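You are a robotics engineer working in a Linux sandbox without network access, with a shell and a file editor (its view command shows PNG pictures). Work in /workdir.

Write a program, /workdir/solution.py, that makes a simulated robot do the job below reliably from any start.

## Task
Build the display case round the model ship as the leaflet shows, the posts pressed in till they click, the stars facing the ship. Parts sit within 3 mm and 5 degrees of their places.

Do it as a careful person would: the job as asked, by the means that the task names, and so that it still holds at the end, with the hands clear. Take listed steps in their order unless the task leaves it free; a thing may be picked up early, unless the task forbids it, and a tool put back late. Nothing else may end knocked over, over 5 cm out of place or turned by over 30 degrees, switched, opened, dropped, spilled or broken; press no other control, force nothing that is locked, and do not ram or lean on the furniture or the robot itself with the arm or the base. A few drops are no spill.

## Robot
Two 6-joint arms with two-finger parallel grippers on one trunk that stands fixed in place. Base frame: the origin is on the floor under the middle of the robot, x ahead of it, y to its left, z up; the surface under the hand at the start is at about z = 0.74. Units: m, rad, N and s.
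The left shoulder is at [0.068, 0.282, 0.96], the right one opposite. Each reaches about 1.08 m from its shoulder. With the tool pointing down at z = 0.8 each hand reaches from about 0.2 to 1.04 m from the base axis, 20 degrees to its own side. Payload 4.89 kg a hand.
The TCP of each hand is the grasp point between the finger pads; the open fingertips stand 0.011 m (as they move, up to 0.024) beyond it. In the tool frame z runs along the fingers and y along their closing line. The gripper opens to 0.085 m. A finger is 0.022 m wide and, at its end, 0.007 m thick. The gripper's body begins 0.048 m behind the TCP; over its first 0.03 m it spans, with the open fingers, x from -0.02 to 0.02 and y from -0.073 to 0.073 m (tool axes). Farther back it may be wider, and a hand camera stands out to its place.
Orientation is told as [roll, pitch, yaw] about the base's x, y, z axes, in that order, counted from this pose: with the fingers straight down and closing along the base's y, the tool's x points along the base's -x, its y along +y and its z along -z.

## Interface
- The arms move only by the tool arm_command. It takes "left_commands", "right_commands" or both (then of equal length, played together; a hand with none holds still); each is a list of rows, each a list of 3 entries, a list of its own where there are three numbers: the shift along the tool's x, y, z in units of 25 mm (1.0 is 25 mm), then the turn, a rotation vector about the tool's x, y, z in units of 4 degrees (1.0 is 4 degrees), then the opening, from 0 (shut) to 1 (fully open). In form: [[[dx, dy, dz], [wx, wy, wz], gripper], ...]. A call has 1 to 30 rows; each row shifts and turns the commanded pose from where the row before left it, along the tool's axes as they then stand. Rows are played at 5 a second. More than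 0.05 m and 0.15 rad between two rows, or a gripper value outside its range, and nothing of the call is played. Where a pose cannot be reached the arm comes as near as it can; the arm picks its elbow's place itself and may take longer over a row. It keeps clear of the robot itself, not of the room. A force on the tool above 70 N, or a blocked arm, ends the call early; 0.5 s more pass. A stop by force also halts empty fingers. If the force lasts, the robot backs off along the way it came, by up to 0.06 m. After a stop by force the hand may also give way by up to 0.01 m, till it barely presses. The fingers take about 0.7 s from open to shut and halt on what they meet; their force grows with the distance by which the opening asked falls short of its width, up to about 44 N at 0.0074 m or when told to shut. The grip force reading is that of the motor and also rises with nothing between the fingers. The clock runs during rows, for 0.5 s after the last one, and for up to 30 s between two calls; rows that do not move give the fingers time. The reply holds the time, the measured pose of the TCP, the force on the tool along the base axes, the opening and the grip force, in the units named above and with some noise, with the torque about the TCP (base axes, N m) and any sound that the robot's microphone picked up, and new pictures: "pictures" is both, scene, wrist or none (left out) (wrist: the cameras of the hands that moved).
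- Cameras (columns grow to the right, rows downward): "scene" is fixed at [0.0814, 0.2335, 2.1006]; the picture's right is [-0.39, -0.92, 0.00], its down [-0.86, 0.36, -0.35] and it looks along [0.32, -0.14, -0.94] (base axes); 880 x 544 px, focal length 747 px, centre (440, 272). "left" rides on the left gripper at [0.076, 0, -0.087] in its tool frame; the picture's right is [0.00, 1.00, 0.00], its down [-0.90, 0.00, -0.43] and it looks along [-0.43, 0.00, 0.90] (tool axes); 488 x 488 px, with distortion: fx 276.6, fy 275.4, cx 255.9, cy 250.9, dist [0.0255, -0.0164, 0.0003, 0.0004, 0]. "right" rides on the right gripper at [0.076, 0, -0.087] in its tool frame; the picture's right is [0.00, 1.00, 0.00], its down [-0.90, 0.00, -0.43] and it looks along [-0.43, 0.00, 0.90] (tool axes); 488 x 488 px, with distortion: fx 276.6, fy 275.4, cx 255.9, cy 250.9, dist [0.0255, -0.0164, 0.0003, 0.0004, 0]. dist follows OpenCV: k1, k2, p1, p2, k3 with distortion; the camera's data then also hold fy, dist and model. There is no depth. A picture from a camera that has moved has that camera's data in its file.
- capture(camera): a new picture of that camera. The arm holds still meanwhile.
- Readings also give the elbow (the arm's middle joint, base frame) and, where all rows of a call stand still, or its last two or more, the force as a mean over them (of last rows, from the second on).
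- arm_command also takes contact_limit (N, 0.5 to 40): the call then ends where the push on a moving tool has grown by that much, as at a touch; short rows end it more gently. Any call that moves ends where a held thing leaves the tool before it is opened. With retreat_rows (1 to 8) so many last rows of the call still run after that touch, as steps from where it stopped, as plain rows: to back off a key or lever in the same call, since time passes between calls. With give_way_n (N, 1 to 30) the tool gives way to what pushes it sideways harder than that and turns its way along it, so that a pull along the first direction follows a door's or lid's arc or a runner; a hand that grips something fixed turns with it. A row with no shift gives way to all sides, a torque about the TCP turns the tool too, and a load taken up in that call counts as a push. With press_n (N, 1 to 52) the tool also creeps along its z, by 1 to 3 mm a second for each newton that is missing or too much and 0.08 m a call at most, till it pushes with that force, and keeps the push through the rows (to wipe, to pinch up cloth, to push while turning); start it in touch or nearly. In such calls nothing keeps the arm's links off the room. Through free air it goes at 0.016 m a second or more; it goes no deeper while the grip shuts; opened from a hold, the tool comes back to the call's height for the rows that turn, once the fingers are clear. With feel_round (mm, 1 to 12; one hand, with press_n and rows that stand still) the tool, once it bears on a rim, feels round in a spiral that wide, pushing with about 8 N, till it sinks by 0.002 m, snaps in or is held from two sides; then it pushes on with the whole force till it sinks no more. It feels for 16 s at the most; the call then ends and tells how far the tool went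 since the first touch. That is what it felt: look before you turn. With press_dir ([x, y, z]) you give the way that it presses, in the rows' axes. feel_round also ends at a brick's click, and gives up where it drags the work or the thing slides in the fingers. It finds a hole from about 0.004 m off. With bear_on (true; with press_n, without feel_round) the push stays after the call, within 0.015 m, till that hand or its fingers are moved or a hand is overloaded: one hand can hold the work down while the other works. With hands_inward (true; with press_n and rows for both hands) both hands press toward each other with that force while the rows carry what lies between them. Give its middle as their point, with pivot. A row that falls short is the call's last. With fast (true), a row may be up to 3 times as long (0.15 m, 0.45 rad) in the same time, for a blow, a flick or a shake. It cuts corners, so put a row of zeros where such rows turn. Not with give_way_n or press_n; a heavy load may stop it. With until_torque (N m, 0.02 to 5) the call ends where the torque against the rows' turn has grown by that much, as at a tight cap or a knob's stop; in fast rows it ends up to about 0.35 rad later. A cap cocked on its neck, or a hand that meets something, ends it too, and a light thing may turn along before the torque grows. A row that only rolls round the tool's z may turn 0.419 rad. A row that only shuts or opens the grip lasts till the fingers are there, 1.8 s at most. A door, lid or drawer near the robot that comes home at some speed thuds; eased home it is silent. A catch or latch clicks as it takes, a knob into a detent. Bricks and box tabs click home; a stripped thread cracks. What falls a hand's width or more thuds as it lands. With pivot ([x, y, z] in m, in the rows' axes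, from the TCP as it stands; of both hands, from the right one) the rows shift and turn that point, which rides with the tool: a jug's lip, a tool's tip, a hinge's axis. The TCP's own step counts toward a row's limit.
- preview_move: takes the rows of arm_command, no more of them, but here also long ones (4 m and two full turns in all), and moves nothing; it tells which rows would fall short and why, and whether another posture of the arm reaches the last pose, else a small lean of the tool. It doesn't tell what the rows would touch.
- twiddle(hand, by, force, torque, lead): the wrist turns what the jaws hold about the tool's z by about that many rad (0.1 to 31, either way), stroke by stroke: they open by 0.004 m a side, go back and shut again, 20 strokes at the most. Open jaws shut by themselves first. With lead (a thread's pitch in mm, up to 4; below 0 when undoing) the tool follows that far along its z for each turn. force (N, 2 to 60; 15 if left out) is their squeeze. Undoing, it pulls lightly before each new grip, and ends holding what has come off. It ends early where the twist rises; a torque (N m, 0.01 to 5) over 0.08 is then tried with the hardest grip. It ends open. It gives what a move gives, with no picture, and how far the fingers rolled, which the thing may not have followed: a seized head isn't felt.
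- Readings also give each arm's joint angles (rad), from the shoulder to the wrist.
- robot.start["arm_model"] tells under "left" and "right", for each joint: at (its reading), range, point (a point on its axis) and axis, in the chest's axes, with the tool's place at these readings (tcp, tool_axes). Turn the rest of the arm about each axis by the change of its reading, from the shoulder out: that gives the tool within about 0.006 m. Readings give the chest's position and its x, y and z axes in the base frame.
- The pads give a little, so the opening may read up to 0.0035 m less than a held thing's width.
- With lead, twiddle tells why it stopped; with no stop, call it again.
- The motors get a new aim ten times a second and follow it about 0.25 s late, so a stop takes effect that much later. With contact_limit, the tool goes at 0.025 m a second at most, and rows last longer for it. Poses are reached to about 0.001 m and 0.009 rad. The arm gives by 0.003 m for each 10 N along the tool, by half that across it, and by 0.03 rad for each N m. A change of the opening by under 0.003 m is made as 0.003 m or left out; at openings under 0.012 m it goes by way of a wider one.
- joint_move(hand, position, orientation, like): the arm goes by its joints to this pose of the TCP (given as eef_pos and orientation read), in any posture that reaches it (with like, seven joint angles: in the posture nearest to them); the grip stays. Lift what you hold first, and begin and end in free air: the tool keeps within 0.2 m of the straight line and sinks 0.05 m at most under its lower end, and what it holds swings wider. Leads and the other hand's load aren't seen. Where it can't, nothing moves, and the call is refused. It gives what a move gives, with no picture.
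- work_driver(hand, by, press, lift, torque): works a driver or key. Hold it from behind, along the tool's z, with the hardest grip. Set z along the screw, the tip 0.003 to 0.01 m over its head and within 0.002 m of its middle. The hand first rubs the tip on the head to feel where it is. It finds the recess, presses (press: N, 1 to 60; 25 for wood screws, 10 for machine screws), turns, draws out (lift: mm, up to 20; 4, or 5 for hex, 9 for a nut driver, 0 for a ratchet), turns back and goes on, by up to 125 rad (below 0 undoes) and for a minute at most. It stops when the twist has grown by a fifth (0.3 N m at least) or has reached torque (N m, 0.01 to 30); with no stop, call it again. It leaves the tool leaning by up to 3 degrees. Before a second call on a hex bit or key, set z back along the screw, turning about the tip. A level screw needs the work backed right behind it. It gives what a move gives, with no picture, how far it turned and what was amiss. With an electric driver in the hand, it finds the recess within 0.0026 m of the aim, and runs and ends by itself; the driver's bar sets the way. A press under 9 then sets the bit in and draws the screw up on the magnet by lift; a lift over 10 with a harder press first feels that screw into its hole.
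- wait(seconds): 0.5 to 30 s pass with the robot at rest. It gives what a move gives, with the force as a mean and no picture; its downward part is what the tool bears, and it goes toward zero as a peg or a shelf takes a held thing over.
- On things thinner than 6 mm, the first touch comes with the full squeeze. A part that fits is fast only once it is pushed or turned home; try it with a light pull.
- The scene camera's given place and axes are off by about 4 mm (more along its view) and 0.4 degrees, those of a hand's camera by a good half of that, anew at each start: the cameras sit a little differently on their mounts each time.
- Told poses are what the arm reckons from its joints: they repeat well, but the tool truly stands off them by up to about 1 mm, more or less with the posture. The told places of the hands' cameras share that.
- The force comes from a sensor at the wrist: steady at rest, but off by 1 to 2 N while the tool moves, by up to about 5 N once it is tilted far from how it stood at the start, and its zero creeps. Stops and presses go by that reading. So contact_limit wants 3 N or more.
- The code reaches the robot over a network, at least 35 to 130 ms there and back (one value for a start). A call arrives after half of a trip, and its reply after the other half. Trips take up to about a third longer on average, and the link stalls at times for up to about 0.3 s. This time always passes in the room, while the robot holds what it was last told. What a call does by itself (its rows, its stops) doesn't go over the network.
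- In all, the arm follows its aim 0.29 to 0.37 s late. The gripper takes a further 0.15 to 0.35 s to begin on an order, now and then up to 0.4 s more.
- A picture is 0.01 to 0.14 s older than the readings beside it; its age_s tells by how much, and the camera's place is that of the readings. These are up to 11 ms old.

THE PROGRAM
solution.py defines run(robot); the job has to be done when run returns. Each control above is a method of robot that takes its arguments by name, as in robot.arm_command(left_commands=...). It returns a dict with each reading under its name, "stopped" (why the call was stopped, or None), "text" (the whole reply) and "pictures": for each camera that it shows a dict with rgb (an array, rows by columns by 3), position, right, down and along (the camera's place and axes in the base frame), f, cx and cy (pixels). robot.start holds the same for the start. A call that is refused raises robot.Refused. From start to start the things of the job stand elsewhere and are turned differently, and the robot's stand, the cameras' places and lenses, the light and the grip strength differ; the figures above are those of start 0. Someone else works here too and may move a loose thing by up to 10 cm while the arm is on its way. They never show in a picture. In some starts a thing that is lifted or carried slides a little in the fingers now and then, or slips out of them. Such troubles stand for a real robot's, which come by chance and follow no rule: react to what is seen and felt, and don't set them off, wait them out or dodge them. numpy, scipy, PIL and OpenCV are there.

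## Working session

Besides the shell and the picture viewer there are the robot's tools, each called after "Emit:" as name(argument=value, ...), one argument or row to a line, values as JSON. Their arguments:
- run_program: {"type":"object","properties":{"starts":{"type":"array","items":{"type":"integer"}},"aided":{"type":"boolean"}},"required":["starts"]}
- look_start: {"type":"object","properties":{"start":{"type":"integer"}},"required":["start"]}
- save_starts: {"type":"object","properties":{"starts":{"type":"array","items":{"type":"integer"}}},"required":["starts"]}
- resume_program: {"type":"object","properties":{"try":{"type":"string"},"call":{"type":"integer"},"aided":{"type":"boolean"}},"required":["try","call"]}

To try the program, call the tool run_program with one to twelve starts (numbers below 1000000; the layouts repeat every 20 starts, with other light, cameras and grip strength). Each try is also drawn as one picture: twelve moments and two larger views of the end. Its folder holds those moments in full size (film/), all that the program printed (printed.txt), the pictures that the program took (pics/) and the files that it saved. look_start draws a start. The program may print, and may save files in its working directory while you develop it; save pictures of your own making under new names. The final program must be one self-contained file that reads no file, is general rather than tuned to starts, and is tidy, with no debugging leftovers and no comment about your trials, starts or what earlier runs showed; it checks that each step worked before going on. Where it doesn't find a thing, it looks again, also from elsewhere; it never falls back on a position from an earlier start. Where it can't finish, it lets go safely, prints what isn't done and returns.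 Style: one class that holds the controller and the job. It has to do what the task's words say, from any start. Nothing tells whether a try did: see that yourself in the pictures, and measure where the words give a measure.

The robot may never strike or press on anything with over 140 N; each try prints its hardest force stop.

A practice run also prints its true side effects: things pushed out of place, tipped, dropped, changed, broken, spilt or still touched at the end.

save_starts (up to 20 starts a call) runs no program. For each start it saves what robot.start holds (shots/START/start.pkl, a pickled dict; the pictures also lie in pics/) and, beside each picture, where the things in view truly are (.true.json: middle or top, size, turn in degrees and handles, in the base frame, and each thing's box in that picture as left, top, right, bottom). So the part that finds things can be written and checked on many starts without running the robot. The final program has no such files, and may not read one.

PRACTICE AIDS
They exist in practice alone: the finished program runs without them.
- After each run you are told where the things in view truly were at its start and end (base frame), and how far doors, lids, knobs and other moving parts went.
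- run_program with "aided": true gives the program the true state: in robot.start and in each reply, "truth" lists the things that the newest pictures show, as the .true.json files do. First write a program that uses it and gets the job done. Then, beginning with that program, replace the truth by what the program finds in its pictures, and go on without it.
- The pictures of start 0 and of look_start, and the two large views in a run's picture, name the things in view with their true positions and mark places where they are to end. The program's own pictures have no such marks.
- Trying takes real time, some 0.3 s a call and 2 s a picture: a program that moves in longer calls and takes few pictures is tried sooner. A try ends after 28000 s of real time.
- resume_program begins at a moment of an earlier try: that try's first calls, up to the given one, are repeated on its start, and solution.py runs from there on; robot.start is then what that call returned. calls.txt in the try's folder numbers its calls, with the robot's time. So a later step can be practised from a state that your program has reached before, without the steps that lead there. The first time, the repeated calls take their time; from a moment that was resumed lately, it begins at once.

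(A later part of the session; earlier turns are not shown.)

```bash
cd /workdir/dev; cat src/40_find.py
```

```text
    # ----- Finding things by colour -----

    def tint(self, views, colour, points):
        """How clearly any of the views shows a colour at points of the room, from 0 to 1."""
        return np.clip(np.max([self.sample(view, view[colour], points) for view in views], axis=0), 0, 1)

    def ground(self, points):
        """The points let down onto the table, the board or the plinth, as far as these are known."""
        points = np.array(points, float)
        points[..., 2] = self.at['board'][2, 3] - 0.009 if 'board' in self.at else TABLE
        for name, half in (('board', (0.15, 0.42)), ('plinth', (0.072, 0.102))):
            if name in self.at:
                over = np.all(np.abs(apply(inv(self.at[name]), points)[..., :2]) < half, axis=-1)
                points[..., 2] = np.where(over, self.at[name][2, 3], points[..., 2])
        return points

    def scan(self, views, spots, grid):
        """The level pose on the grid at which coloured spots best match the views, and its score."""
        maps = {(colour, z): cv2.GaussianBlur(self.tint(views, colour, grid + [0, 0, z * MM]), (0, 0), 1)
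                for colour, z in {(colour, place[2]) for colour, _, place in spots}}
        best = HERE, 0.0
        for yaw in np.arange(-180, 180, 6) * DEG:
            cells = np.rint(apply(pose(yaw=yaw), [place for *_, place in spots])[:, :2] * MM / CELL).astype(int)
            score = sum(weight * np.roll(maps[colour, place[2]], -cell, (0, 1))
                        for (colour, weight, place), cell in zip(spots, cells))
            if score.max() > best[1]:
                best = pose(*grid.reshape(-1, 3)[score.argmax()], yaw), score.max()
        return best

    def find_board(self, views):
        """The board is the green oblong."""
        grid = GRID + [0, 0, TABLE + 0.009]
        mat = cv2.morphologyEx(np.uint8(self.tint(views, 'green', grid) > 0.5), cv2.MORPH_OPEN, np.ones((7, 7))) > 0
        if not mat.any():
            return None
        centre, size, turn = cv2.minAreaRect(np.float32(grid[mat][:, :2]))
        guess = pose(*centre, TABLE + 0.009, ((turn + 90 * (size[0] > size[1]) + 90) % 180 - 90) * DEG)
        close = [view for view in views if view['camera'] in HANDS]
        board, support = self.fit([(BOARD, HERE)], guess, close, (7, 7, 3, 0, 0, 1))
        return board if norm(np.sort(size) - [0.288, 0.828]) < 0.06 and support > 0.45 else None

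    def find_plinth(self, views):
        """The plinth is the oblong hole in the green; its x points to the back, like the board's."""
        plinth, score = self.scan(views, PLINTH_SPOTS, GRID + [0, 0, self.at['board'][2, 3] + 0.024])
        return plinth @ pose(yaw=np.pi * (plinth[:, 0] @ self.at['board'][:, 0] < 0)) if score > 0.75 else None

    def find_ship(self, views):
        ship, score = self.scan(views, SHIP_SPOTS, self.ground(GRID))
        return ship if score > 0.6 else None

    def orient_panel(self, name, views, former):
        """Of a panel's like poses takes the one turned least from a former pose; but the starry panel's planet
        has to be where the views show it, or else be hidden from them."""
        def merit(T):
            planet = apply(T, PLANET)
            facing = [view for view in views if apply(inv(T), self.camera(view)[:3, 3])[0] < -0.04
                      and self.in_sight(view, planet, self.screens(name)).all() and name == 'starry panel']
            return np.sign(self.tint(facing, 'warm', planet)[0] - 0.3) if facing else 0, np.trace(inv(former) @ T)
        self.at[name] = max(self.at[name] @ PANEL_TURNS, key=merit)

    # ----- Finding a fallen part by its straight edges -----

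    @staticmethod
    def direction(run):
        return np.rint(np.arctan2(run[..., 1], run[..., 0]) * 12 / np.pi).astype(int) % 12

    def marked(self, view, uv):
        """The mean of a view's marks under polylines given in pixels."""
        u, v = np.moveaxis(np.rint((uv[..., 1:, :] + uv[..., :-1, :]) / 2).astype(int), -1, 0)
        _, rows, columns = view['marks'].shape
        marks = view['marks'][self.direction(np.diff(uv, axis=-2)), np.clip(v, 0, rows - 1), np.clip(u, 0, columns - 1)]
        return marks.mean(tuple(range(1, marks.ndim))) / 2

    def evidence(self, views, polylines):
        """How well polylines of the room lie on edges that nothing known accounts for, from -0.5 to 1."""
        return np.mean([self.marked(view, self.project(view, polylines)) for view in views], axis=0)

    def mark_lines(self, view):
        """Marks, by direction, a view's straight edges that nothing known accounts for; gives rays to their ends."""
        r, g, b = np.log(cv2.GaussianBlur(view['rgb'], (0, 0), 0.6) + 10).transpose(2, 0, 1)
        detector = cv2.createLineSegmentDetector(cv2.LSD_REFINE_STD, 0.6, 0.6, 1.0)
        found = [detector.detect(np.uint8(np.clip(image, 0, 255)))[0]
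                 for image in (38 * (r + b) - 170, 128 + 100 * (r - g), 128 + 100 * (r - b))]
        ends = np.concatenate([lines.reshape(-1, 2, 2) for lines in found if lines is not None])
        ends = ends[norm(ends[:, 1] - ends[:, 0], axis=1) > 12]
        known = self.gather([view], self.obstacles(), HERE, (), HERE, 1)
        known = np.stack([known['uv'] - known['tangent'], known['uv'] + known['tangent']], 1) if known else ends[:0]
        marks = view['marks'] = np.full((12, *r.shape), -1, np.int8)
        for lines, value, thickness in ((ends, 1, 5), (ends, 2, 2), (known, 0, 6)):
            for (start, end), k in zip(np.rint(lines).astype(int), self.direction(lines[:, 1] - lines[:, 0])):
                for near in (k - 1, k, k + 1):
                    cv2.line(marks[near % 12], start, end, value, thickness)
        for shape, T in view['screens'] + [(LEAFLET, self.at['board'])]:
            for corners, layer in itertools.product(shape['solids'], marks):
                outline = self.project(view, apply(T, np.multiply(corners, MM)))
                cv2.fillConvexPoly(layer, cv2.convexHull(np.int32(outline)), 0)
        marks[:, [0, -1]] = marks[:, :, [0, -1]] = 0
        new = self.marked(view, np.linspace(ends[:, 0], ends[:, 1], 6, axis=1)) > 0.5
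        lens = np.r_[np.c_[np.diag(view['focal']), view['centre']], [[0, 0, 1]]]
        rays = cv2.convertPointsToHomogeneous(cv2.undistortPoints(ends.reshape(-1, 1, 2), lens, view['dist']))
        return rays.reshape(-1, 2, 3)[new] @ self.camera(view)[:3, :3].T

    def new_lines(self, views):
        """Straight edges of the room, as pairs of ends, that several views show and nothing known accounts for."""
        lines, merit = [], []
        for (rays, eye), (other_rays, other_eye) in itertools.permutations(
                [(self.mark_lines(view), self.camera(view)[:3, 3]) for view in views], 2):
            normals = np.cross(other_rays[:, 0], other_rays[:, 1])
            depth = (normals @ (other_eye - eye))[:, None, None] / np.einsum('bk,aek->bae', normals, rays)
            ends = (eye + depth[..., None] * rays).reshape(-1, 2, 3)
            length, height = norm(ends[:, 1] - ends[:, 0], axis=1), (ends - self.ground(ends))[..., 2]
            keep = (length > 0.025) & (length < 0.2) & (height.min(1) > -0.005) & (height.max(1) < 0.17)
            polylines = np.linspace(ends[keep, 0], ends[keep, 1], 8, axis=1)
            lines += list(ends[keep])
            merit += list(self.evidence(views, polylines) * length[keep] ** 0.5)
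        if not lines:
            return lines
        lines = np.array(lines)[np.argsort(merit)[::-1][:20000]]
        run = (lines[:, 1] - lines[:, 0]) / norm(lines[:, 1] - lines[:, 0], axis=1, keepdims=True)
        moment = np.cross(lines[:, 0] - np.median(lines[:200, 0], axis=0), run)
        features = run[:, :, None] * np.c_[0.05 * run, moment][:, None]  # the same for all pieces of one line
        return lines[distinct(features.reshape(-1, 18), 0.005, 30)]

    def boxes_along(self, lines, half, count=10000):
        """Random poses of a box's middle that lay one of its long edges on one of the lines."""
        ends = self.random.choice(lines, count)
        run = (ends[:, 1] - ends[:, 0]) * self.random.choice((1, -1), (count, 1))
        side = np.cross(run, self.random.normal(size=(count, 3)))
        axis, each = self.random.choice(np.flatnonzero(half > 0.02), count), np.arange(count)
        poses, spot = np.tile(HERE, (count, 1, 1)), np.tile(np.r_[half, 0], (count, 1))
        for k, direction in enumerate((run, side, np.cross(run, side))):
            poses[each, :3, (axis + k) % 3] = direction / norm(direction, axis=1, keepdims=True)
        play = np.maximum(half[axis] - norm(run, axis=1) / 2, 0) + 0.004
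        spot[each, axis] = self.random.uniform(-play, play)
        poses[:, :3, 3] = ends.mean(1) - np.einsum('nij,nj->ni', poses[:, :3], spot)
        return poses

    def ranked(self, poses, wires, views):
        """The poses that keep some polylines above the ground, those with the most evidence first."""
        points = wires @ poses[:, None, :3, :3].swapaxes(2, 3) + poses[:, None, None, :3, 3]
        above = (self.ground(points) - points)[..., 2].max((1, 2)) < 0.006
        return poses[above][np.argsort(-self.evidence(views, points[above]))]

    def find_fallen(self, name, views):
        """Lays a part's box along new edges and shakes the best poses into place; then fits the part to those,
        to its place, to its last pose and to its stand."""
        views, part = views[-len(STATIONS):], PARTS[name]
        half = np.array(part['body']) * MM
        middle = pose(z=half[2])
        wires = np.unique([np.roll((0, *corner), k) * (half > 0.002) + np.outer(np.linspace(-1, 1, 7), np.eye(3)[k])
                           for k in np.flatnonzero(half > 0.02) for corner in CORNERS], axis=0) * half
        lines = self.new_lines(views)
        if not len(lines):
            return None
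        poses = np.concatenate([self.ranked(self.boxes_along(lines, half), wires, views)[:500] for _ in range(6)])
        for shake in (3, 2, 1, 0.5, 0):
            poses = self.ranked(poses, wires, views)[:3000]
            extent = poses[:, :3, :3] * half ** 2 @ poses[:, :3, :3].swapaxes(1, 2) / (2 * half.max())
            poses = poses[distinct(np.c_[poses[:, :3, 3], extent.reshape(-1, 9)], 0.007, 60 if shake else 6)]
            if shake:
                noise = self.random.normal(0, shake * MM, (100 * len(poses), 6))
                noise[:, 3:] /= np.sqrt(half @ half - half ** 2)
                poses = np.r_[poses, poses.repeat(100, 0) @ step(noise)]
        guesses = [*poses @ inv(middle), self.place_of(name), self.lost[name]]
        guesses += [self.fit_thing(name, self.stand_of(name) @ pose(y=y), views, np.multiply(part['loose'], 4))[0]
                    for y in (-0.016, 0, 0.016)]
        if name in PANELS:  # its foot on the rack, its top on its neighbour
            guesses += [self.fit_thing(name, self.stand_of(name) @ pose(z=0.023, pitch=pitch * DEG), views,
                                       (1, 8, 0.5, 0.1, 0.5, 1))[0] for pitch in (37, -37)]
        fits = [self.refit(name, guess, views, 3) for guess in guesses]
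        T, support = max(fits, key=lambda fit: fit[1] + self.evidence(views, apply(fit[0] @ middle, wires)[None])[0])
        return T if support > 0.55 else None

    def refit(self, name, guess, views, rounds):
        """Fits a part that may lie any way round a rough pose; all but the ship are also tried upside down."""
        middle = pose(z=PARTS[name]['body'][2] * MM if name != 'ship' else 0.015)
        over = middle @ pose(roll=np.pi) @ inv(middle)
        spread = (6, 6, 6, 8, 8, 5) if name == 'ship' else (2, 2, 4, 2, 2, 10) if name in POSTS else (2,) * 6
        best = guess, 0.0
        for k in range(rounds):
            T = best[0] @ over if k % 2 and name != 'ship' else best[0]
            best = max(best, self.fit_thing(name, T, views, spread, T @ middle), key=lambda fit: fit[1])
        return best

    # ----- Looking about -----

    def look_round(self, place, height, stations):
        """Views of a place from those stations that the hand can get to."""
        x, y = np.clip(place[:2], (0.4, -0.45), (0.84, 0.42))
        if not self.held:
            self.use('left' if y > 0.1 else 'right' if y < -0.1 else self.hand)
        views = []
        for dx, dy, yaw in stations:
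            for higher in (0, 0.03, 0.06, 0.1):
                tool = pose(x + dx, y + dy, height + higher + 0.1 * bool(self.held), yaw * DEG) @ DOWN
                if (all(self.is_clear([tool], width, 0.01) for width in (0, 0.04, FULL_OPENING))
                        and self.in_reach(self.hand, [shifted(tool, z=0.02), tool])):
                    self.travel(tool)
                    self.set_opening(0.0 if self.held else FULL_OPENING)
                    views.append(self.look())
                    break
        return views

    def search(self, name, find, views):
        """Runs a finder on the views and, till it succeeds, on more of them from other places."""
        places = list(LOOKOUTS)
        while len(views) < 3 or (found := find(views)) is None:
            if not places:
                raise RuntimeError(f'the {name} is nowhere to be seen')
            views = views[-18:] + self.look_round(places.pop(0), OVERHEAD, STATIONS)
        return found

    def calibrate(self, hand):
        """Feels the plinth's height, then fits the hand's camera to views of the plinth from several sides."""
        self.use(hand)
        self.travel(self.at['plinth'] @ pose(z=0.16) @ DOWN)
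        rim, views = [(PLINTH_RIM, HERE)], [self.look()]
        guess, support = self.find_plinth(views), 0
        if guess is not None:
            self.at['plinth'], support = self.fit(rim, guess, views, (5, 5, 0, 0, 0, 3),
                                                  mount_spread=(0, 0, 7, 0, 0, 0))
        if support < 0.7:
            raise RuntimeError('the plinth is not where it was')
        self.move(self.at['plinth'] @ pose(z=0.026) @ DOWN)
        if not self.rise(-0.03, stride=0.002, touch=3):
            raise RuntimeError('the fingers did not meet the plinth')
        error = self.at['plinth'][2, 3] + fingertips(FULL_OPENING) - self.tool()[2, 3]
        self.level[hand] += error
        self.aim[hand] = shifted(self.aim[hand], z=error)
        views = []
        for height, yaw in ((0.075, 0), (0.11, 70), (0.11, -70), (0.16, 0)):
            self.move(self.at['plinth'] @ pose(z=height, yaw=yaw * DEG) @ DOWN)
            views.append(self.look())
        for size in (3, 1):
            self.at['plinth'], support = self.fit(rim, self.at['plinth'], views, (size, size, 0, 0, 0, 0.6),
                                                  mount_spread=size * np.repeat([1, 0.13], 3))
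        if support < 0.8:
            raise RuntimeError('the views of the plinth disagree')
        return views

    def sort_panels(self, views):
        """Tells the panels in the racks apart by their length and by whether the mat shows through them."""
        racks = [self.at['board'] @ rack for rack in RACKS]
        face = np.array([(0, y, z) for y in (-40, -20, 0, 20, 40) for z in (40, 60, 80)]) * MM
        merit = np.zeros((len(PANELS), len(racks)))
        for (i, name), (j, rack) in itertools.product(enumerate(PANELS), enumerate(racks)):
            support = self.fit([(SHAPES[name], HERE)], rack, views, PARTS[name]['loose'], self.things(*PANELS))[1]
            green = self.tint(views, 'green', apply(rack, face)).mean()
            merit[i, j] = support + (1 - green if name == 'starry panel' else green)
        for i, j in zip(*linear_sum_assignment(-merit)):
            self.stand[PANELS[i]] = RACKS[j]

    def survey(self):
        """Finds all things and calibrates both cameras."""
        self.at.clear()
        self.use('right')
        self.travel(PARKED['right'])
        overview = [self.look(camera) for camera in ('scene', *HANDS)]
        self.at['board'] = self.search('board', self.find_board, overview)
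        self.at['plinth'] = self.search('plinth', self.find_plinth, overview)
        self.calibrate('right')
        views = self.calibrate('left')
        board = self.at['board'] = self.fit_thing('board', self.at['board'], views, (3, 3, 0, 0, 0, 0.5))[0]
        for shift, yaw in ((pose(-0.02, 0.225, 0.19), 0), (pose(0, 0.225, 0.14), -90)):
            self.travel(board @ shift @ pose(yaw=yaw * DEG) @ DOWN)
            views.append(self.look())
        self.stand = dict(zip(['ship', *POSTS, 'cover'], [FORECOURT, *HOLDERS, RAILS]))
        self.sort_panels(views)
        self.at.update({name: self.stand_of(name) for name in PARTS if name != 'ship'})
        self.orient_panel('starry panel', views, self.stand_of('starry panel'))
        self.at['ship'] = self.search('ship', self.find_ship, overview)

    def set_plinth(self, plinth):
        """Notes the plinth's pose; the parts that are in go with it."""
        self.at['plinth'] = plinth
        self.at.update({name: self.place_of(name) for name in self.home})

    def follow_plinth(self, view, pivot):
        """Fits the plinth anew, with the posts that are in."""
        posts = [name for name in POSTS if name in self.home]
        group = [(PLINTH_RIM, HERE)] + [(POST, PARTS[name]['place']) for name in posts]
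        screens = self.screens('plinth', *posts)
        plinth, support = self.fit(group, self.at['plinth'], [view], (2, 2, 0, 0, 0, 1), screens, pivot)
        if support < 0.45:
            self.lost['plinth'] = self.at['plinth']
            raise RuntimeError('the plinth is not where it was')
        self.set_plinth(plinth)

    def locate(self, name, views, loose):
        """Fits a part near where it is thought to be; the newest view has to bear that out. Tells how well it does."""
        guesses = [self.at[name] @ step(self.random.normal(0, loose) * MM_DEG * k) for k in (0, 0, 1, 1)]
        if name == 'ship' and name not in self.home and len(views) == 1 and self.find_ship(views) is not None:
            guesses += [self.find_ship(views)] * 2
        T = max((self.fit_thing(name, guess, views, loose) for guess in guesses), key=lambda fit: fit[1])[0]
        support = self.support([(SHAPES[name], HERE)], T, views[-1:], self.screens(name))
        if support < 0.45:
            self.lose(name, 'is not where it was')
        self.at[name] = T
        return support

    def find_base_again(self, views):
        """Searches for the board and the plinth; the parts that wait on the board go with it."""
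        board, plinth = self.at['board'], self.at['plinth']
        overview = views + [self.look('scene')]
        self.at['board'] = at_height(self.search('board', self.find_board, overview), board[2, 3])
        self.at.update({name: self.at['board'] @ inv(board) @ self.at[name] for name in PARTS if name in self.at})
        guess = at_height(self.search('plinth', self.find_plinth, overview), plinth[2, 3])
        views = self.look_round(guess[:, 3], OVERHEAD, CLOSE_STATIONS)
        self.set_plinth(self.fit([(PLINTH_RIM, HERE)], guess, views, (5, 5, 0, 0, 0, 3))[0])

    def find_and_confirm(self, name, views):
        """The pose of a part that some views show, if a close look bears it out."""
        finder = self.find_ship if name == 'ship' else functools.partial(self.find_fallen, name)
        rough = finder(views)
        if rough is None:
            return None
        self.at[name] = rough
        corners = apply(rough, SHAPES[name]['wires'])
        close = self.look_round(corners.mean((0, 1)), corners[..., 2].max() + 0.05, CLOSE_STATIONS)
        guesses = [T for T in (self.at.pop(name), finder(views + close)) if T is not None]
        self.sightings[name] = close if len(close) > 1 else close + views
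        T, support = max((self.refit(name, T, self.sightings[name], 6) for T in guesses), key=lambda fit: fit[1])
        return T if support > 0.55 else None

    def find_again(self, name):
        """Searches for a thing, first round where it was last."""
        last = self.lost[name]
        views = self.look_round(last[:, 3], OVERHEAD, STATIONS)
        if name == 'plinth':
            self.find_base_again(views)
        else:
            self.at.pop(name, None)
            self.at[name] = self.search(name, functools.partial(self.find_and_confirm, name), views)
            if name in PANELS:
                self.orient_panel(name, self.sightings[name], last)
        del self.lost[name]
```

```bash
cd /workdir/dev; cat src/50_job.py
```

```text
    # ----- The job -----

    def place_of(self, name):
        return self.at['plinth'] @ PARTS[name]['place']

    def stand_of(self, name):
        return self.at['board'] @ self.stand[name]

    def targets(self, name):
        """The poses in which a part is in its place, those in which it is on its stand, and any on the table."""
        turns, rests = PARTS[name]['turns'], PARTS[name].get('rests', ())
        targets = [self.place_of(name) @ turns, self.stand_of(name) @ [*turns, HALF_TURN]]
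        return targets + [self.at['board'] @ FORECOURT @ rest @ turns for rest in rests]

    @staticmethod
    def hover(name):
        """How far over its place a part hangs free, even if it has slid down in the fingers."""
        return PARTS[name]['depth'] + PARTS[name]['play'] + 0.006

    def serves(self, hand, name, tool, backs, spare):
        """Whether a hand can take up a pose on a part, and the poses over it and back from it, with height to spare."""
        tools = [tool, *(tool @ pose(*back) for back in [(0, 0, -0.02), (0, 0, -0.05), *backs])]
        raised = [shifted(T, z=spare) for T in [shifted(tool, z=self.hover(name)), *tools[2:]]]
        return self.is_clear(tools, PARTS[name]['opening'], 0.5 * MM) and self.in_reach(hand, [tool, *raised])

    def plan_placing(self, hand, name, targets, hold, spare=0.0):
        """The easiest of the targets that a hand with this hold on a part can bring it to, if any."""
        for target in targets[np.argsort(effort(targets @ hold))]:
            if effort(target @ hold) < 150 and self.serves(hand, name, target @ hold, (), spare):
                return target
        return None

    def plan_grasp(self, name):
        """The easiest hand and tool pose to take a part with, so that it can go to its place or else be set down
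        for a better grip; None and None if there are none. After repeated fumbles other grips get their chance."""
        part, ways = PARTS[name], self.targets(name)
        costs, holds = part['holds']
        tools = (self.at[name] @ part['turns'])[:, None] @ holds
        onward = [effort(targets[:, None] @ holds).min(0) + (0, 40, 150)[min(k, 2)] for k, targets in enumerate(ways)]
        costs = costs + effort(tools) + np.array(onward)[:, None]
        costs = np.add.outer([30.0 * (hand != part['hand']) for hand in HANDS], costs)
        costs += np.random.default_rng(self.fumbles).uniform(0, 10 * max(self.fumbles - 2, 0), costs.shape)
        spare = 0.03 / self.fumbles
        can_take = functools.cache(lambda side, k: self.serves(HANDS[side], name, tools[k], part['looks'], spare))
        for side, way, turn, hold in np.argwhere(costs < 300)[np.argsort(costs[costs < 300])]:
            if (can_take(side, (turn, hold))
                    and self.plan_placing(HANDS[side], name, ways[way], holds[hold], 0.012) is not None):
                self.at[name] = self.at[name] @ part['turns'][turn]
                return HANDS[side], tools[turn, hold]
        return None, None

    def draw(self, name, places, opening):
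        """Sets the fingertips on a lying part and draws it through level poses that begin just over it;
        tells whether there was room for that."""
        tools = [place @ pose(z=fingertips(opening)) @ DOWN for place in places]
        corners = apply(self.at[name], SHAPES[name]['wires'])
        lift = max(self.ground(corners)[..., 2].max() - corners[..., 2].min(), 0) + 0.003
        way, grasp = line(tools, 0.015, 0.15), inv(tools[0]) @ shifted(self.at[name], z=lift)
        if not (self.is_clear(tools[:1], opening, 0)
                and self.is_clear(way, opening, -MM, [(SHAPES[name], grasp)], name)
                and self.in_reach(self.hand, tools, check_way=True)):
            return False
        self.set_opening(opening)
        self.travel(tools[0])
        for start, goal in zip([tools[0], *way], way):
            if self.reading[self.hand + '_wrist_force'][2] < 2:
                self.rise(-0.04, stride=0.003, touch=3)
                self.press(4, rows=2)
            self.rub(start, goal, 4, DOWN[:3, 2])
            self.at[name] = goal @ grasp
            if norm(self.reading[self.hand + '_wrist_force'][:2]) > 7:
                break
        self.rise(0.04, stride=0.01)
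        return True

    def draw_aside(self, name):
        """Draws a lying post away from what it lies against."""
        middle = self.at[name] @ pose(z=0.045)
        over = pose(*middle[:3, 3], np.arctan2(middle[1, 2], middle[0, 2]) % np.pi - np.pi / 2) @ pose(z=0.014)
        any(self.draw(name, [over @ pose(0.005 * side), over @ pose(0.035 * side)], 0.0) for side in (1, -1))

    def tip_back(self, name):
        """Sweeps a panel that leans on its neighbour upright by its top edge, so that it drops back into its rack."""
        rack = self.stand_of(name)
        x, y, z = apply(inv(rack) @ self.at[name], [0, 0, 0.045])
        if abs(x) < 0.04 and abs(y) < 0.05 and z > 0.05:
            over, *way = (rack @ pose(np.sign(x) * (out * MM - 0.025), y, up * MM + fingertips(0.05), -90 * DEG) @ DOWN
                          for out, up in ((62, 105), (62, 86.5), (45, 96.5), (1, 96.5)))
            self.use(PARTS[name]['hand'])
            self.set_opening(0.05)
            self.travel(shifted(over, z=0.01))
            if not self.settle_on(over, STILL):
                self.move(*way, stride=0.003, touch=5)
            self.rise(0.04, stride=0.005)

    def stand_up(self, name, x, y):
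        """With one fingertip pushes a flat panel against the board's edge and swings it up till it stands there."""
        def tool(angle, radius=0.088):
            tip = foot @ pose(pitch=angle * DEG) @ pose(-radius, pitch=(-4.5 - angle) * DEG)
            return tip @ pose(0.02, 0, fingertips(0.04), -90 * DEG) @ DOWN
        foot = self.at['board'] @ pose(BOARD_EDGE - 2 * MM, y, -0.009)
        self.use(PARTS[name]['hand'])
        self.set_opening(0.04)
        self.travel(shifted(tool(0, BOARD_EDGE - x + 0.06), z=0.02))
        self.rise(-0.03, stride=0.002, touch=3)
        self.rub(self.tool(), at_height(tool(0), self.tool()[2, 3]), 2, DOWN[:3, 2])
        self.rub(tool(0), tool(0), 5, foot[:3, 0], dwell=12)
        if norm((self.tool() - tool(0))[:3, 3]) < 0.005:
            for low, high in itertools.pairwise(np.linspace(0, 90.3, 10)):
                self.rub(tool(low), tool(high), 5, (foot @ pose(pitch=(low + high) / 2 * DEG))[:3, 0])
                if (self.tool() - tool(high))[2, 3] < -MM:  # the panel's edge has slid up the pad and leans on it
                    self.move(tool(90, 0.08), stride=0.005)
                    break
            self.at[name] = foot @ pose(yaw=np.pi * (self.at[name][2, 0] < 0))
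        self.rise(0.04, stride=0.005)

    def retrieve(self, name):
        """Draws a lying panel to the table in front of the board, its top edge to the robot, or stands it up there."""
        middle = inv(self.at['board']) @ self.at[name] @ pose(z=0.045)
        x, y, z = middle[:3, 3]
        skew = min((np.arctan2(-T[1, 2], -T[0, 2]) for T in middle @ PARTS[name]['turns']), key=abs)
        if -0.16 < x - BOARD_EDGE < -0.044 and -0.2 < y < 0.32 and abs(skew) < 10 * DEG:
            self.stand_up(name, x, y)
            return
        for side, turn, (opening, spot) in itertools.product(
                sorted(np.arange(-0.2, 0.21, 0.02), key=abs), (np.clip(skew, -np.pi / 2, np.pi / 2), 0),
                ((0.07, 0), (0.02, -0.03), (0.02, 0.03))):
            lane = BOARD_EDGE - 0.11
            end = np.clip(y + side + np.copysign(0.17 * turn, 0.1 - y - side), -0.15, 0.28)
            places = [pose(*place, z + 0.02, yaw) @ pose(y=spot) for *place, yaw in
                      ((x, y, turn), (x, y + side, turn), (lane, y + side, turn), (lane, end, 0))]
            if self.draw(name, self.at['board'] @ places, opening):
                return

    def approach(self, name, back):
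        """Brings the best hand to a pose back from its grip on a part, and gives that grip's tool pose."""
        hand, tool = self.plan_grasp(name)
        if hand is None:
            if name in POSTS:
                self.draw_aside(name)
            elif name in PANELS and abs(self.at[name][2, 0]) > 0.85:
                self.retrieve(name)
            elif name in PANELS:
                self.tip_back(name)
            self.lose(name, 'lay where no hand could take it')
        self.use(hand)
        self.set_opening(PARTS[name]['opening'])
        self.travel(tool @ pose(*back))
        return tool

    def fetch(self, name):
        """Looks at a part, goes to it and takes it."""
        part, views = PARTS[name], self.sightings.pop(name, [])
        self.fumbles += 1
        for look in part['looks']:
            self.approach(name, look)
            views.append(self.look())
            self.locate(name, views, part['loose'])
        tool = self.approach(name, (0, 0, -0.05))
        if (self.settle_on(tool @ pose(z=-0.045), STILL)
                or self.move(self.aim[self.hand] @ pose(z=0.045), stride=0.005, touch=5)):
            self.draw_back(0.04)
            self.lose(name, 'could not be reached for something in the way')
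        self.grip(name, tool)

    def grip(self, name, tool):
        """Shuts the fingers on a part, with the hand come to a tool pose, and lifts it."""
        part = PARTS[name]
        self.set_opening(0.0)
        if not 0.6 < self.width() / part['width'] < 1.6:
            self.set_opening(part['opening'])
            self.draw_back(0.05)
            self.lose(name, 'was not between the fingers')
        grasp = inv(tool) @ self.at.pop(name)
        if name == 'ship':  # the pads turn it square to them
            grasp = step(np.r_[STILL, np.cross(grasp[:3, 1], [0, np.sign(grasp[1, 1]), 0])]) @ grasp
            grasp[1, 3] = 0
        self.grasp = step(twist_of(inv(self.tool()) @ tool) * [1, 0, 1, 0, 1, 0]) @ grasp
        self.held, self.fumbles, self.tries = name, 0, 0
        self.home.discard(name)
        self.rise(0.02, stride=0.008)

    def holding_at(self, T, height):
        """The tool's pose with the held part at a height over a pose."""
        return shifted(T, z=height) @ inv(self.grasp)

    def hover_over(self, T):
        """Carries the held part over a pose, looks, and fits the part anew: it may have slid in the fingers."""
        name, part = self.held, PARTS[self.held]
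        if name == 'ship' and norm((self.held_pose() - self.at['plinth'])[:2, 3]) > 0.25:
            self.travel(self.holding_at(shifted(T, *(self.stand_of(name) - T)[:3, 3]), 0.035), ROUND_THE_RACKS)
        self.travel(self.holding_at(T, self.hover(name)))
        view = self.look()
        if part['slide']:
            pads = shifted(self.held_pose(), *(self.tool() @ pose(z=0.018) - self.held_pose())[:3, 3])
            fits = [self.fit_thing(name, shifted(self.held_pose(), z=-drop), [view], part['slide'], pads)
                    for drop in np.arange(-0.006, part['play'], 0.003)]
            found, support = max(fits, key=lambda fit: fit[1])
            if support > 0.5:
                self.grasp = inv(self.tool()) @ found
        return view

    def lower_into(self, T, feel):
        """Lowers the held part into a pose by touch; with feel it searches round where it is stopped.
        Returns how far over the pose it has ended."""
        part = PARTS[self.held]
        foot = apply(self.grasp, [0, 0, part['shape']['low'][2]])
        if not self.settle_on(self.holding_at(T, part['depth'] + 0.005), foot):
            self.rise(-part['depth'] - 0.01, stride=0.003, touch=5)
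        if feel and self.held not in PANELS and (self.held_pose() - T)[2, 3] > part['slack']:
            self.press(8, rows=2, feel_round=3)
        return (self.held_pose() - T)[2, 3]

    def let_go(self, T):
        """Takes the push off without lifting, opens the fingers and draws them back."""
        name = self.held
        self.move(at_height(self.aim[self.hand], self.tool()[2, 3] - 0.7 * MM))
        self.held, self.at[name] = None, T
        self.set_opening(PARTS[name]['opening'])
        self.draw_back(0.05)

    def set_down(self):
        """Puts the held part on its stand or else on the table in front of the board, if need be just as it is held."""
        name = self.held
        stands = (self.plan_placing(self.hand, name, targets, inv(self.grasp)) for targets in self.targets(name)[1:])
        stand = next((T for T in stands if T is not None), None)
        if stand is None:
            corners = apply(self.held_pose(), SHAPES[name]['wires']).reshape(-1, 3)
            base = np.r_[corners[:, :2].mean(0), corners[:, 2].min()]
            stand = shifted(self.held_pose(), *(self.at['board'] @ FORECOURT)[:3, 3] - base)
        self.hover_over(stand)
        for aside in (0, 0.6, -0.6, 1.2, -1.2, 0):
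            if self.lower_into(stand @ pose(aside * MM), feel=True) < min(PARTS[name]['slack'], 0.8 * RACK_HEIGHT * MM):
                break
        self.let_go(stand)

    def seat(self, name):
        """Puts the held part in its place; if its grip does not serve, it is set down to be taken afresh."""
        part = PARTS[name]
        place = self.plan_placing(self.hand, name, self.targets(name)[0], inv(self.grasp))
        self.tries += 1
        if place is None or self.tries > 3:
            self.set_down()
            self.lose(name, 'was set down for a new grip')
        within = inv(self.at['plinth']) @ place
        self.follow_plinth(self.hover_over(place), place)
        place, self.clicked = self.at['plinth'] @ within, False
        if self.lower_into(place, feel=self.tries > 1) > part['slack']:
            self.rise(0.015, stride=0.005)
            raise RuntimeError(f'the {name} did not go in')
        for force in part['forces'][:4 if norm(lean(self.tool())) < 10 * DEG else 1]:
            if not self.clicked and (self.held_pose() - place)[2, 3] > -0.003:
                self.press(force)
        down = self.clicked if name in POSTS else abs((self.held_pose() - place)[2, 3]) < 1.5 * MM
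        self.let_go(place)
        if down:
            self.home.add(name)

    def push_home(self, name):
        """Pushes on the top of a part with the fingertips, and so feels whether it is down."""
        part = PARTS[name]
        self.use(part['hand'])
        top = self.place_of(name) @ pose(*part['top']) @ pose(z=fingertips(part['gap']))
        tools = top @ QUARTER_TURNS @ DOWN
        tool = tools[np.abs(heading(tools) - heading(self.tool())).argmin()]
        self.travel(shifted(tool, z=0.02))
        self.set_opening(part['gap'])
        self.clicked = False
        touched = self.settle_on(shifted(tool, z=0.014), [0, 0, 0.02]) or self.rise(-0.02, stride=0.003, touch=4)
        for force in part['forces']:
            if touched and not self.clicked and (self.tool() - tool)[2, 3] < 0.008:
                self.press(force)
        height = (self.tool() - tool)[2, 3]
        self.rise(0.03, stride=0.01)
        if not self.clicked and abs(height) > 1.5 * MM:
            self.lose(name, f'was felt {height / MM:.0f} mm off its height')
        self.home.add(name)

    def is_in(self, name):
        """Whether a part has gone into its place, though maybe not yet all the way down."""
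        errors = [twist_of(inv(place) @ self.at[name]) for place in self.targets(name)[0]]
        return any(norm(e[:2]) < 0.003 and abs(e[2]) < PARTS[name]['slack'] and norm(e[3:]) < 5 * DEG for e in errors)

    def inspect(self, name):
        """Looks from above whether a part is in its place, and whether the ship is still in its own."""
        self.travel(self.at['plinth'] @ pose(z=0.16) @ DOWN)
        self.set_opening(FULL_OPENING)
        view = self.look()
        self.follow_plinth(view, self.at['plinth'])
        for checked in [name] + ['ship'] * (name not in ('ship', 'cover')):
            spread = (0.7, 0.4, 1, 0.1, 0.5, 0.3) if checked in PANELS else np.multiply(PARTS[checked]['loose'], 0.5)
            support = self.locate(checked, [view], spread)
            if checked == 'ship' and self.refit(checked, self.at[checked], [view], 4)[1] > support + 0.1:
                self.lose(checked, 'has tipped on its stand')
            if checked in PANELS:
                self.orient_panel(checked, [view], self.at[checked])
            if not self.is_in(checked):
                self.lose(checked, 'is not in its place')
            self.at[checked] = self.place_of(checked)
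            self.done.add(checked)

    def undone(self):
        return [name for name in PARTS if name not in self.done]

    def install_next(self):
        """Gets the first part that is not yet in its place there, from whatever state it is in."""
        for name in list(self.lost):
            self.find_again(name)
        name = self.held or self.undone()[0]
        if not self.held and not self.is_in(name):
            self.fetch(name)
        if self.held:
            self.seat(name)
        if name not in self.home:
            self.push_home(name)
        self.inspect(name)

    def persist(self, action):
        """Tries a step till it works; tells whether it did."""
        stuck = False
        for _ in range(ATTEMPTS):
            before = self.tool()
            try:
                if stuck:
                    self.unwind()
                action()
                return True
            except (RuntimeError, ValueError, self.robot.Refused) as trouble:
                print(f"{self.reading['t']:.0f} s: {trouble}")
                stuck = norm((self.tool() - before)[:3, 3]) < 0.01
        return False

    def build(self):
        """Does the whole job; however far it gets, it puts down what it holds, parks the hand and reports."""
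        going = self.persist(self.survey)
        while going and self.undone():
            going = self.persist(self.install_next)
        self.persist(lambda: self.held and self.set_down())
        self.persist(lambda: self.travel(PARKED[self.hand]))
        print('Not done: ' + ', '.join(self.undone()) if self.undone() else 'The display case is built.')


def run(robot):
    CaseBuilder(robot).build()
```

Emit:
resume_program(
  try="052_start20",
  call=277,
  aided=true,
)

```text
start 20: the program ran to its end; ended at 1108 s after 227 calls; force stops 0; side effects: none; picture: runs/061_start20/film.png
truly, at the start (base frame, m): model ship middle [0.506, 0.368, 0.764], turned -177.0 degrees; short clear panel middle [0.553, 0.225, 0.794], turned -90.0 degrees; short clear panel middle [0.603, 0.225, 0.794], turned -90.0 degrees; long clear panel middle [0.653, 0.225, 0.794], turned -90.0 degrees; starry panel middle [0.703, 0.225, 0.794], turned -90.0 degrees; clear cover middle [0.678, -0.25, 0.772], turned -90.0 degrees; corner post middle [0.528, -0.165, 0.808], turned -90.0 degrees; corner post middle [0.528, -0.225, 0.808], turned -90.0 degrees; corner post middle [0.528, -0.285, 0.808], turned -90.0 degrees; corner post middle [0.528, -0.345, 0.808], turned -90.0 degrees; black plinth middle [0.623, 0.0, 0.774], turned -90.0 degrees; project board middle [0.628, 0.0, 0.756], turned -90.0 degrees; leaflet middle [0.883, 0.0, 0.873], turned -90.0 degrees
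truly, at the end (base frame, m): model ship middle [0.623, -0.008, 0.806], turned -90.0 degrees; short clear panel middle [0.622, -0.086, 0.818], turned 180.0 degrees; short clear panel middle [0.623, 0.086, 0.818], turned 0.0 degrees; long clear panel middle [0.566, 0.001, 0.818], turned -90.0 degrees; starry panel middle [0.678, 0.0, 0.818], turned -90.0 degrees; clear cover middle [0.623, 0.0, 0.877], turned -90.0 degrees; corner post middle [0.679, 0.086, 0.817], turned -90.0 degrees; corner post middle [0.567, 0.086, 0.817], turned -90.0 degrees; corner post middle [0.679, -0.086, 0.817], turned -90.0 degrees; corner post middle [0.567, -0.086, 0.817], turned -90.0 degrees
653 s: the right panel lay where no hand could take it
749 s: the right panel lay where no hand could take it
845 s: the right panel lay where no hand could take it
The display case is built.
```

```bash
cd /workdir; grep -v "   tip\|   rub" runs/061_start20/log.txt | cut -c1-260 | head -70
```

```text
 556.3 c0 v0 resumed /workdir/runs/052_start20/v056.pkl 0.014142135623731355
 609.4 c20 v10 FOUND right panel q 0.93 4 views, on board [-304.8 211.2 -7.3 -4.4 90.0 4.6] err [-0.4 0.2 0.2] yaw -71.9 tilt 90.0/90
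 609.4 c20 v10 == fetch right panel
 609.4 c20 v10 STAND UP right panel [-260.0 215.8]
 653.3 c36 v10 !! the right panel lay where no hand could take it
 653.3 c36 v10 LOST right panel [([0.495, 0.212, 0.75], -93.0, 90), ([0.603, 0.225, 0.794], -90.0, 0)]
 707.6 c57 v20 FOUND right panel q 0.80 4 views, on board [-87.7 209.7 1.6 -125.3 3.8 125.7] err [-0.0 -0.0 0.4] yaw -4.3 tilt 89.8/90
 707.6 c57 v20 == fetch right panel
 724.7 c61 v20 press 4 {'rows': 2} [494.7 212.0 767.4] [0.8, 1.5, 2.7] False
 732.4 c67 v20 press 4 {'rows': 2} [452.2 211.9 765.4] [0.9, 1.6, 3.3] False
 736.1 c70 v20 press 4 {'rows': 2} [438.8 211.8 764.4] [0.1, 0.4, 2.6] False
 740.1 c73 v20 press 4 {'rows': 2} [424.4 212.0 758.3] [-0.3, 0.8, 5.1] False
 749.0 c79 v20 DRAWN right panel 0.07 ['[-132.6 212.5 21.8 -3.5]', '[-132.6 212.5 21.8 -3.5]', '[-260.0 212.5 21.8 -3.5]', '[-260.0 202.0 21.8 0.1]']
 749.0 c79 v20 !! the right panel lay where no hand could take it
 749.0 c79 v20 LOST right panel [([0.375, 0.202, 0.741], -89.0, 90), ([0.603, 0.225, 0.794], -90.0, 0)]
 801.2 c100 v30 FOUND right panel q 0.95 4 views, on board [-207.4 203.7 -7.3 126.6 1.1 -126.8] err [0.2 0.3 0.4] yaw 24.8 tilt 89.9/90
 801.2 c100 v30 == fetch right panel
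 801.2 c100 v30 STAND UP right panel [-252.4 202.9]
 845.2 c116 v30 !! the right panel lay where no hand could take it
 845.2 c116 v30 LOST right panel [([0.477, 0.201, 0.785], -90.0, 0), ([0.603, 0.225, 0.794], -90.0, 0)]
 898.9 c137 v40 FOUND right panel q 0.79 4 views, on board [-151.2 202.0 -8.8 -0.2 -0.1 180.0] err [-0.7 0.5 -0.2] yaw 0.0 tilt 0.1/0
 898.9 c137 v40 == fetch right panel
 917.0 c141 v41 locate right panel q 0.89 moved [-0.0 -0.0 -0.0 0.1 0.0 -0.0] err [-0.7 0.4 -0.3] yaw 0.0 tilt 0.2/0
 930.8 c146 v41 fetched right panel w [2.9] F 26.5 left lean [0.4 -0.0] yaw 90 hold [-0.0 0.2 76.1] err [-0.2 0.4 -0.5] yaw -0.1 tilt 0.1/0
 937.3 c148 v42 in hand q 0.78 left lean [-0.1 -0.3] yaw 0 slid [0.0 0.0 0.0 -0.0 -0.0 -0.0] err [0.4 0.0 0.1] yaw 0.1 tilt 0.1/0
 937.3 c148 v42 plinth q 0.88 moved [-0.1 0.3 -0.0 0.0 0.0 0.0]
 952.0 c154 v42 lowered False [-0.2 -0.1 0.0 -0.0 0.1 0.1] F [1.3, 1.2, 0.8]
 953.6 c155 v42 press 5  [622.3 -86.5 848.1] [0.2, 1.7, 4.7] False
 953.6 c155 v42 let go [-0.4 -0.4 0.0 -0.0 0.1 0.1]
 963.6 c161 v43 plinth q 0.89 moved [0.3 -0.2 0.0 0.0 0.0 0.0]
 963.6 c161 v43 locate right panel q 0.79 moved [-0.2 -0.1 0.4 0.0 0.1 0.0] err [-0.4 0.4 -0.0] yaw 0.1 tilt 0.1/0
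 963.6 c161 v43 locate ship q 0.90 moved [0.2 -0.2 -0.3 0.3 0.2 -0.2] err [-0.4 -0.5 -1.3] yaw -0.2 tilt 0.4/0
 963.6 c161 v43 == fetch left panel
 971.5 c164 v44 locate left panel q 0.69 moved [0.1 0.2 -0.0 0.0 0.1 -0.0] err [-0.2 -0.1 -0.4] yaw 0.0 tilt 0.1/0
 980.5 c169 v44 fetched left panel w [2.9] F 26.3 left lean [-0.2 0.3] yaw -90 hold [0.0 -0.1 75.7] err [0.1 -0.0 -0.1] yaw -0.0 tilt 0.3/0
 987.0 c171 v45 in hand q 0.76 left lean [-0.1 -0.1] yaw -0 slid [-0.0 0.0 0.0 -0.0 0.0 -0.0] err [0.2 -0.4 -0.9] yaw -0.0 tilt 0.1/0
 987.0 c171 v45 plinth q 0.89 moved [-0.0 -0.2 0.0 0.0 0.0 -0.1]
1001.5 c177 v45 lowered False [0.3 -0.3 0.1 0.1 0.0 0.0] F [1.3, 0.2, 0.5]
1003.1 c178 v45 press 5  [623.1 85.7 847.8] [0.7, 0.1, 4.7] False
1003.1 c178 v45 let go [0.2 -0.5 0.1 -0.0 -0.0 0.0]
1013.0 c184 v46 plinth q 0.86 moved [-0.1 0.4 -0.0 0.0 0.0 0.0]
1013.0 c184 v46 locate left panel q 0.89 moved [-0.1 -0.0 0.2 -0.0 0.0 -0.0] err [-0.6 -0.2 -0.2] yaw -0.0 tilt 0.0/0
1013.0 c184 v46 locate ship q 0.90 moved [0.3 0.2 0.7 0.3 0.1 -0.2] err [-0.8 -0.1 -0.2] yaw -0.2 tilt 0.4/0
1013.0 c184 v46 == fetch front panel
1021.0 c187 v47 locate front panel q 0.80 moved [0.0 0.3 0.0 0.1 0.3 0.0] err [-0.1 -0.1 -0.4] yaw 0.1 tilt 0.3/0
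1029.5 c192 v47 fetched front panel w [2.9] F 26.7 left lean [0.4 0.3] yaw -90 hold [-0.0 -0.1 76.2] err [0.1 0.0 -0.7] yaw 0.4 tilt 0.3/0
1034.5 c194 v48 in hand q 0.70 left lean [0.3 0.2] yaw -90 slid [0.0 0.0 0.0 0.0 0.0 -0.0] err [-0.2 0.2 -0.4] yaw -0.1 tilt 0.2/0
1034.5 c194 v48 plinth q 0.84 moved [0.0 0.1 0.0 0.0 0.0 -0.0]
1045.6 c197 v48 lowered False [-0.0 0.4 0.0 -0.0 0.1 -0.1] F [1.1, 0.4, 0.3]
1047.2 c198 v48 press 5  [566.6 0.2 848.1] [1.0, 0.8, 3.6] False
1047.2 c198 v48 let go [-0.1 0.2 -0.1 -0.1 0.2 -0.1]
1059.7 c204 v49 plinth q 0.87 moved [-0.0 0.1 0.0 0.0 0.0 -0.1]
1059.7 c204 v49 locate front panel q 0.81 moved [-0.3 0.1 -0.3 -0.0 0.0 0.1] err [0.1 -0.8 -0.7] yaw -0.0 tilt 0.0/0
1059.7 c204 v49 locate ship q 0.92 moved [0.1 0.2 0.5 1.0 0.2 -0.2] err [-0.6 -0.0 -0.5] yaw -0.2 tilt 1.1/0
1059.7 c204 v49 == fetch cover
1071.8 c208 v50 locate cover q 0.90 moved [-0.0 -0.1 0.3 0.1 -0.0 -0.1] err [0.0 -0.4 -0.5] yaw 0.0 tilt 0.1/0
1080.5 c213 v50 fetched cover w [22.1] F 31.7 right lean [0.0 0.0] yaw -0 hold [-0.0 0.0 30.2] err [-0.3 -0.3 -0.3] yaw -0.1 tilt 0.1/0
1085.5 c215 v51 in hand q 0.77 right lean [0.0 0.0] yaw -0 slid [-0.5 0.0 0.5 0.0 -0.3 0.1] err [-0.2 -0.2 -0.5] yaw -0.0 tilt 0.2/0
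1085.5 c215 v51 plinth q 0.71 moved [0.4 -0.2 0.0 0.0 0.0 -0.2]
1092.3 c219 v51 lowered False [0.1 -0.1 1.0 0.0 -0.2 0.1] F [-0.6, 0.2, 2.2]
1093.8 c220 v51 press 5  [623.4 -0.2 893.7] [-0.3, -0.3, 3.6] False
1093.8 c220 v51 let go [0.2 -0.1 1.0 0.0 -0.3 0.2]
1103.0 c226 v52 plinth q 0.70 moved [-0.1 -0.1 0.0 0.0 0.0 0.1]
1103.0 c226 v52 locate cover q 0.61 moved [0.2 -0.1 0.0 0.0 -0.1 0.1] err [-0.1 -0.4 -0.8] yaw -0.0 tilt 0.1/0
```

View /workdir/runs/061_start20/film.png

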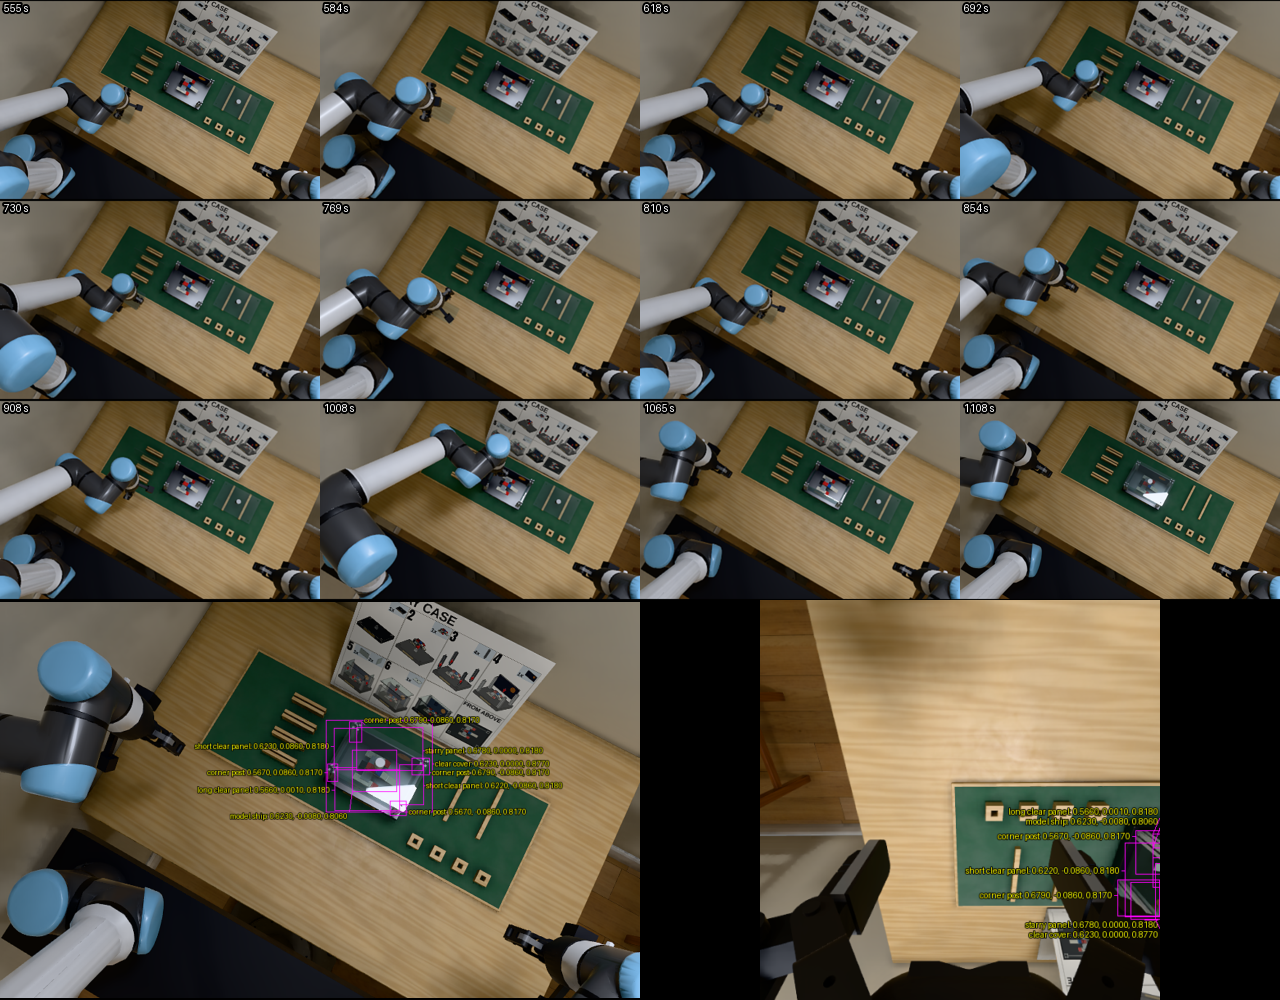

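Emit:
resume_program(
  try="052_start21",
  call=580,
  aided=true,
)

```text
start 21: the program ran to its end; ended at 1690 s after 183 calls; force stops 0; side effects: none; picture: runs/062_start21/film.png
truly, at the start (base frame, m): model ship middle [0.663, 0.347, 0.764], turned 82.0 degrees; short clear panel middle [0.703, 0.225, 0.794], turned -90.0 degrees; short clear panel middle [0.753, 0.225, 0.794], turned -90.0 degrees; long clear panel middle [0.803, 0.225, 0.794], turned -90.0 degrees; starry panel middle [0.853, 0.225, 0.794], turned -90.0 degrees; clear cover middle [0.828, -0.25, 0.772], turned -90.0 degrees; corner post middle [0.678, -0.165, 0.808], turned -90.0 degrees; corner post middle [0.678, -0.225, 0.808], turned -90.0 degrees; corner post middle [0.678, -0.285, 0.808], turned -90.0 degrees; corner post middle [0.678, -0.345, 0.808], turned -90.0 degrees; black plinth middle [0.773, 0.0, 0.774], turned -90.0 degrees; project board middle [0.778, 0.0, 0.756], turned -90.0 degrees
truly, at the end (base frame, m): model ship middle [0.775, -0.008, 0.806], turned -90.0 degrees; short clear panel middle [0.775, -0.085, 0.818], turned 0.0 degrees; short clear panel middle [0.775, 0.086, 0.818], turned 0.0 degrees; long clear panel middle [0.719, 0.001, 0.818], turned -90.0 degrees; starry panel middle [0.831, 0.0, 0.818], turned -90.0 degrees; clear cover middle [0.775, 0.0, 0.877], turned -90.0 degrees; corner post middle [0.831, 0.087, 0.817], turned -90.0 degrees; corner post middle [0.719, 0.086, 0.817], turned -90.0 degrees; corner post middle [0.831, -0.085, 0.817], turned -90.0 degrees; corner post middle [0.719, -0.086, 0.817], turned -90.0 degrees
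1354 s: the front panel lay where no hand could take it
1445 s: the front panel lay where no hand could take it
1534 s: the front panel lay where no hand could take it
The display case is built.
```

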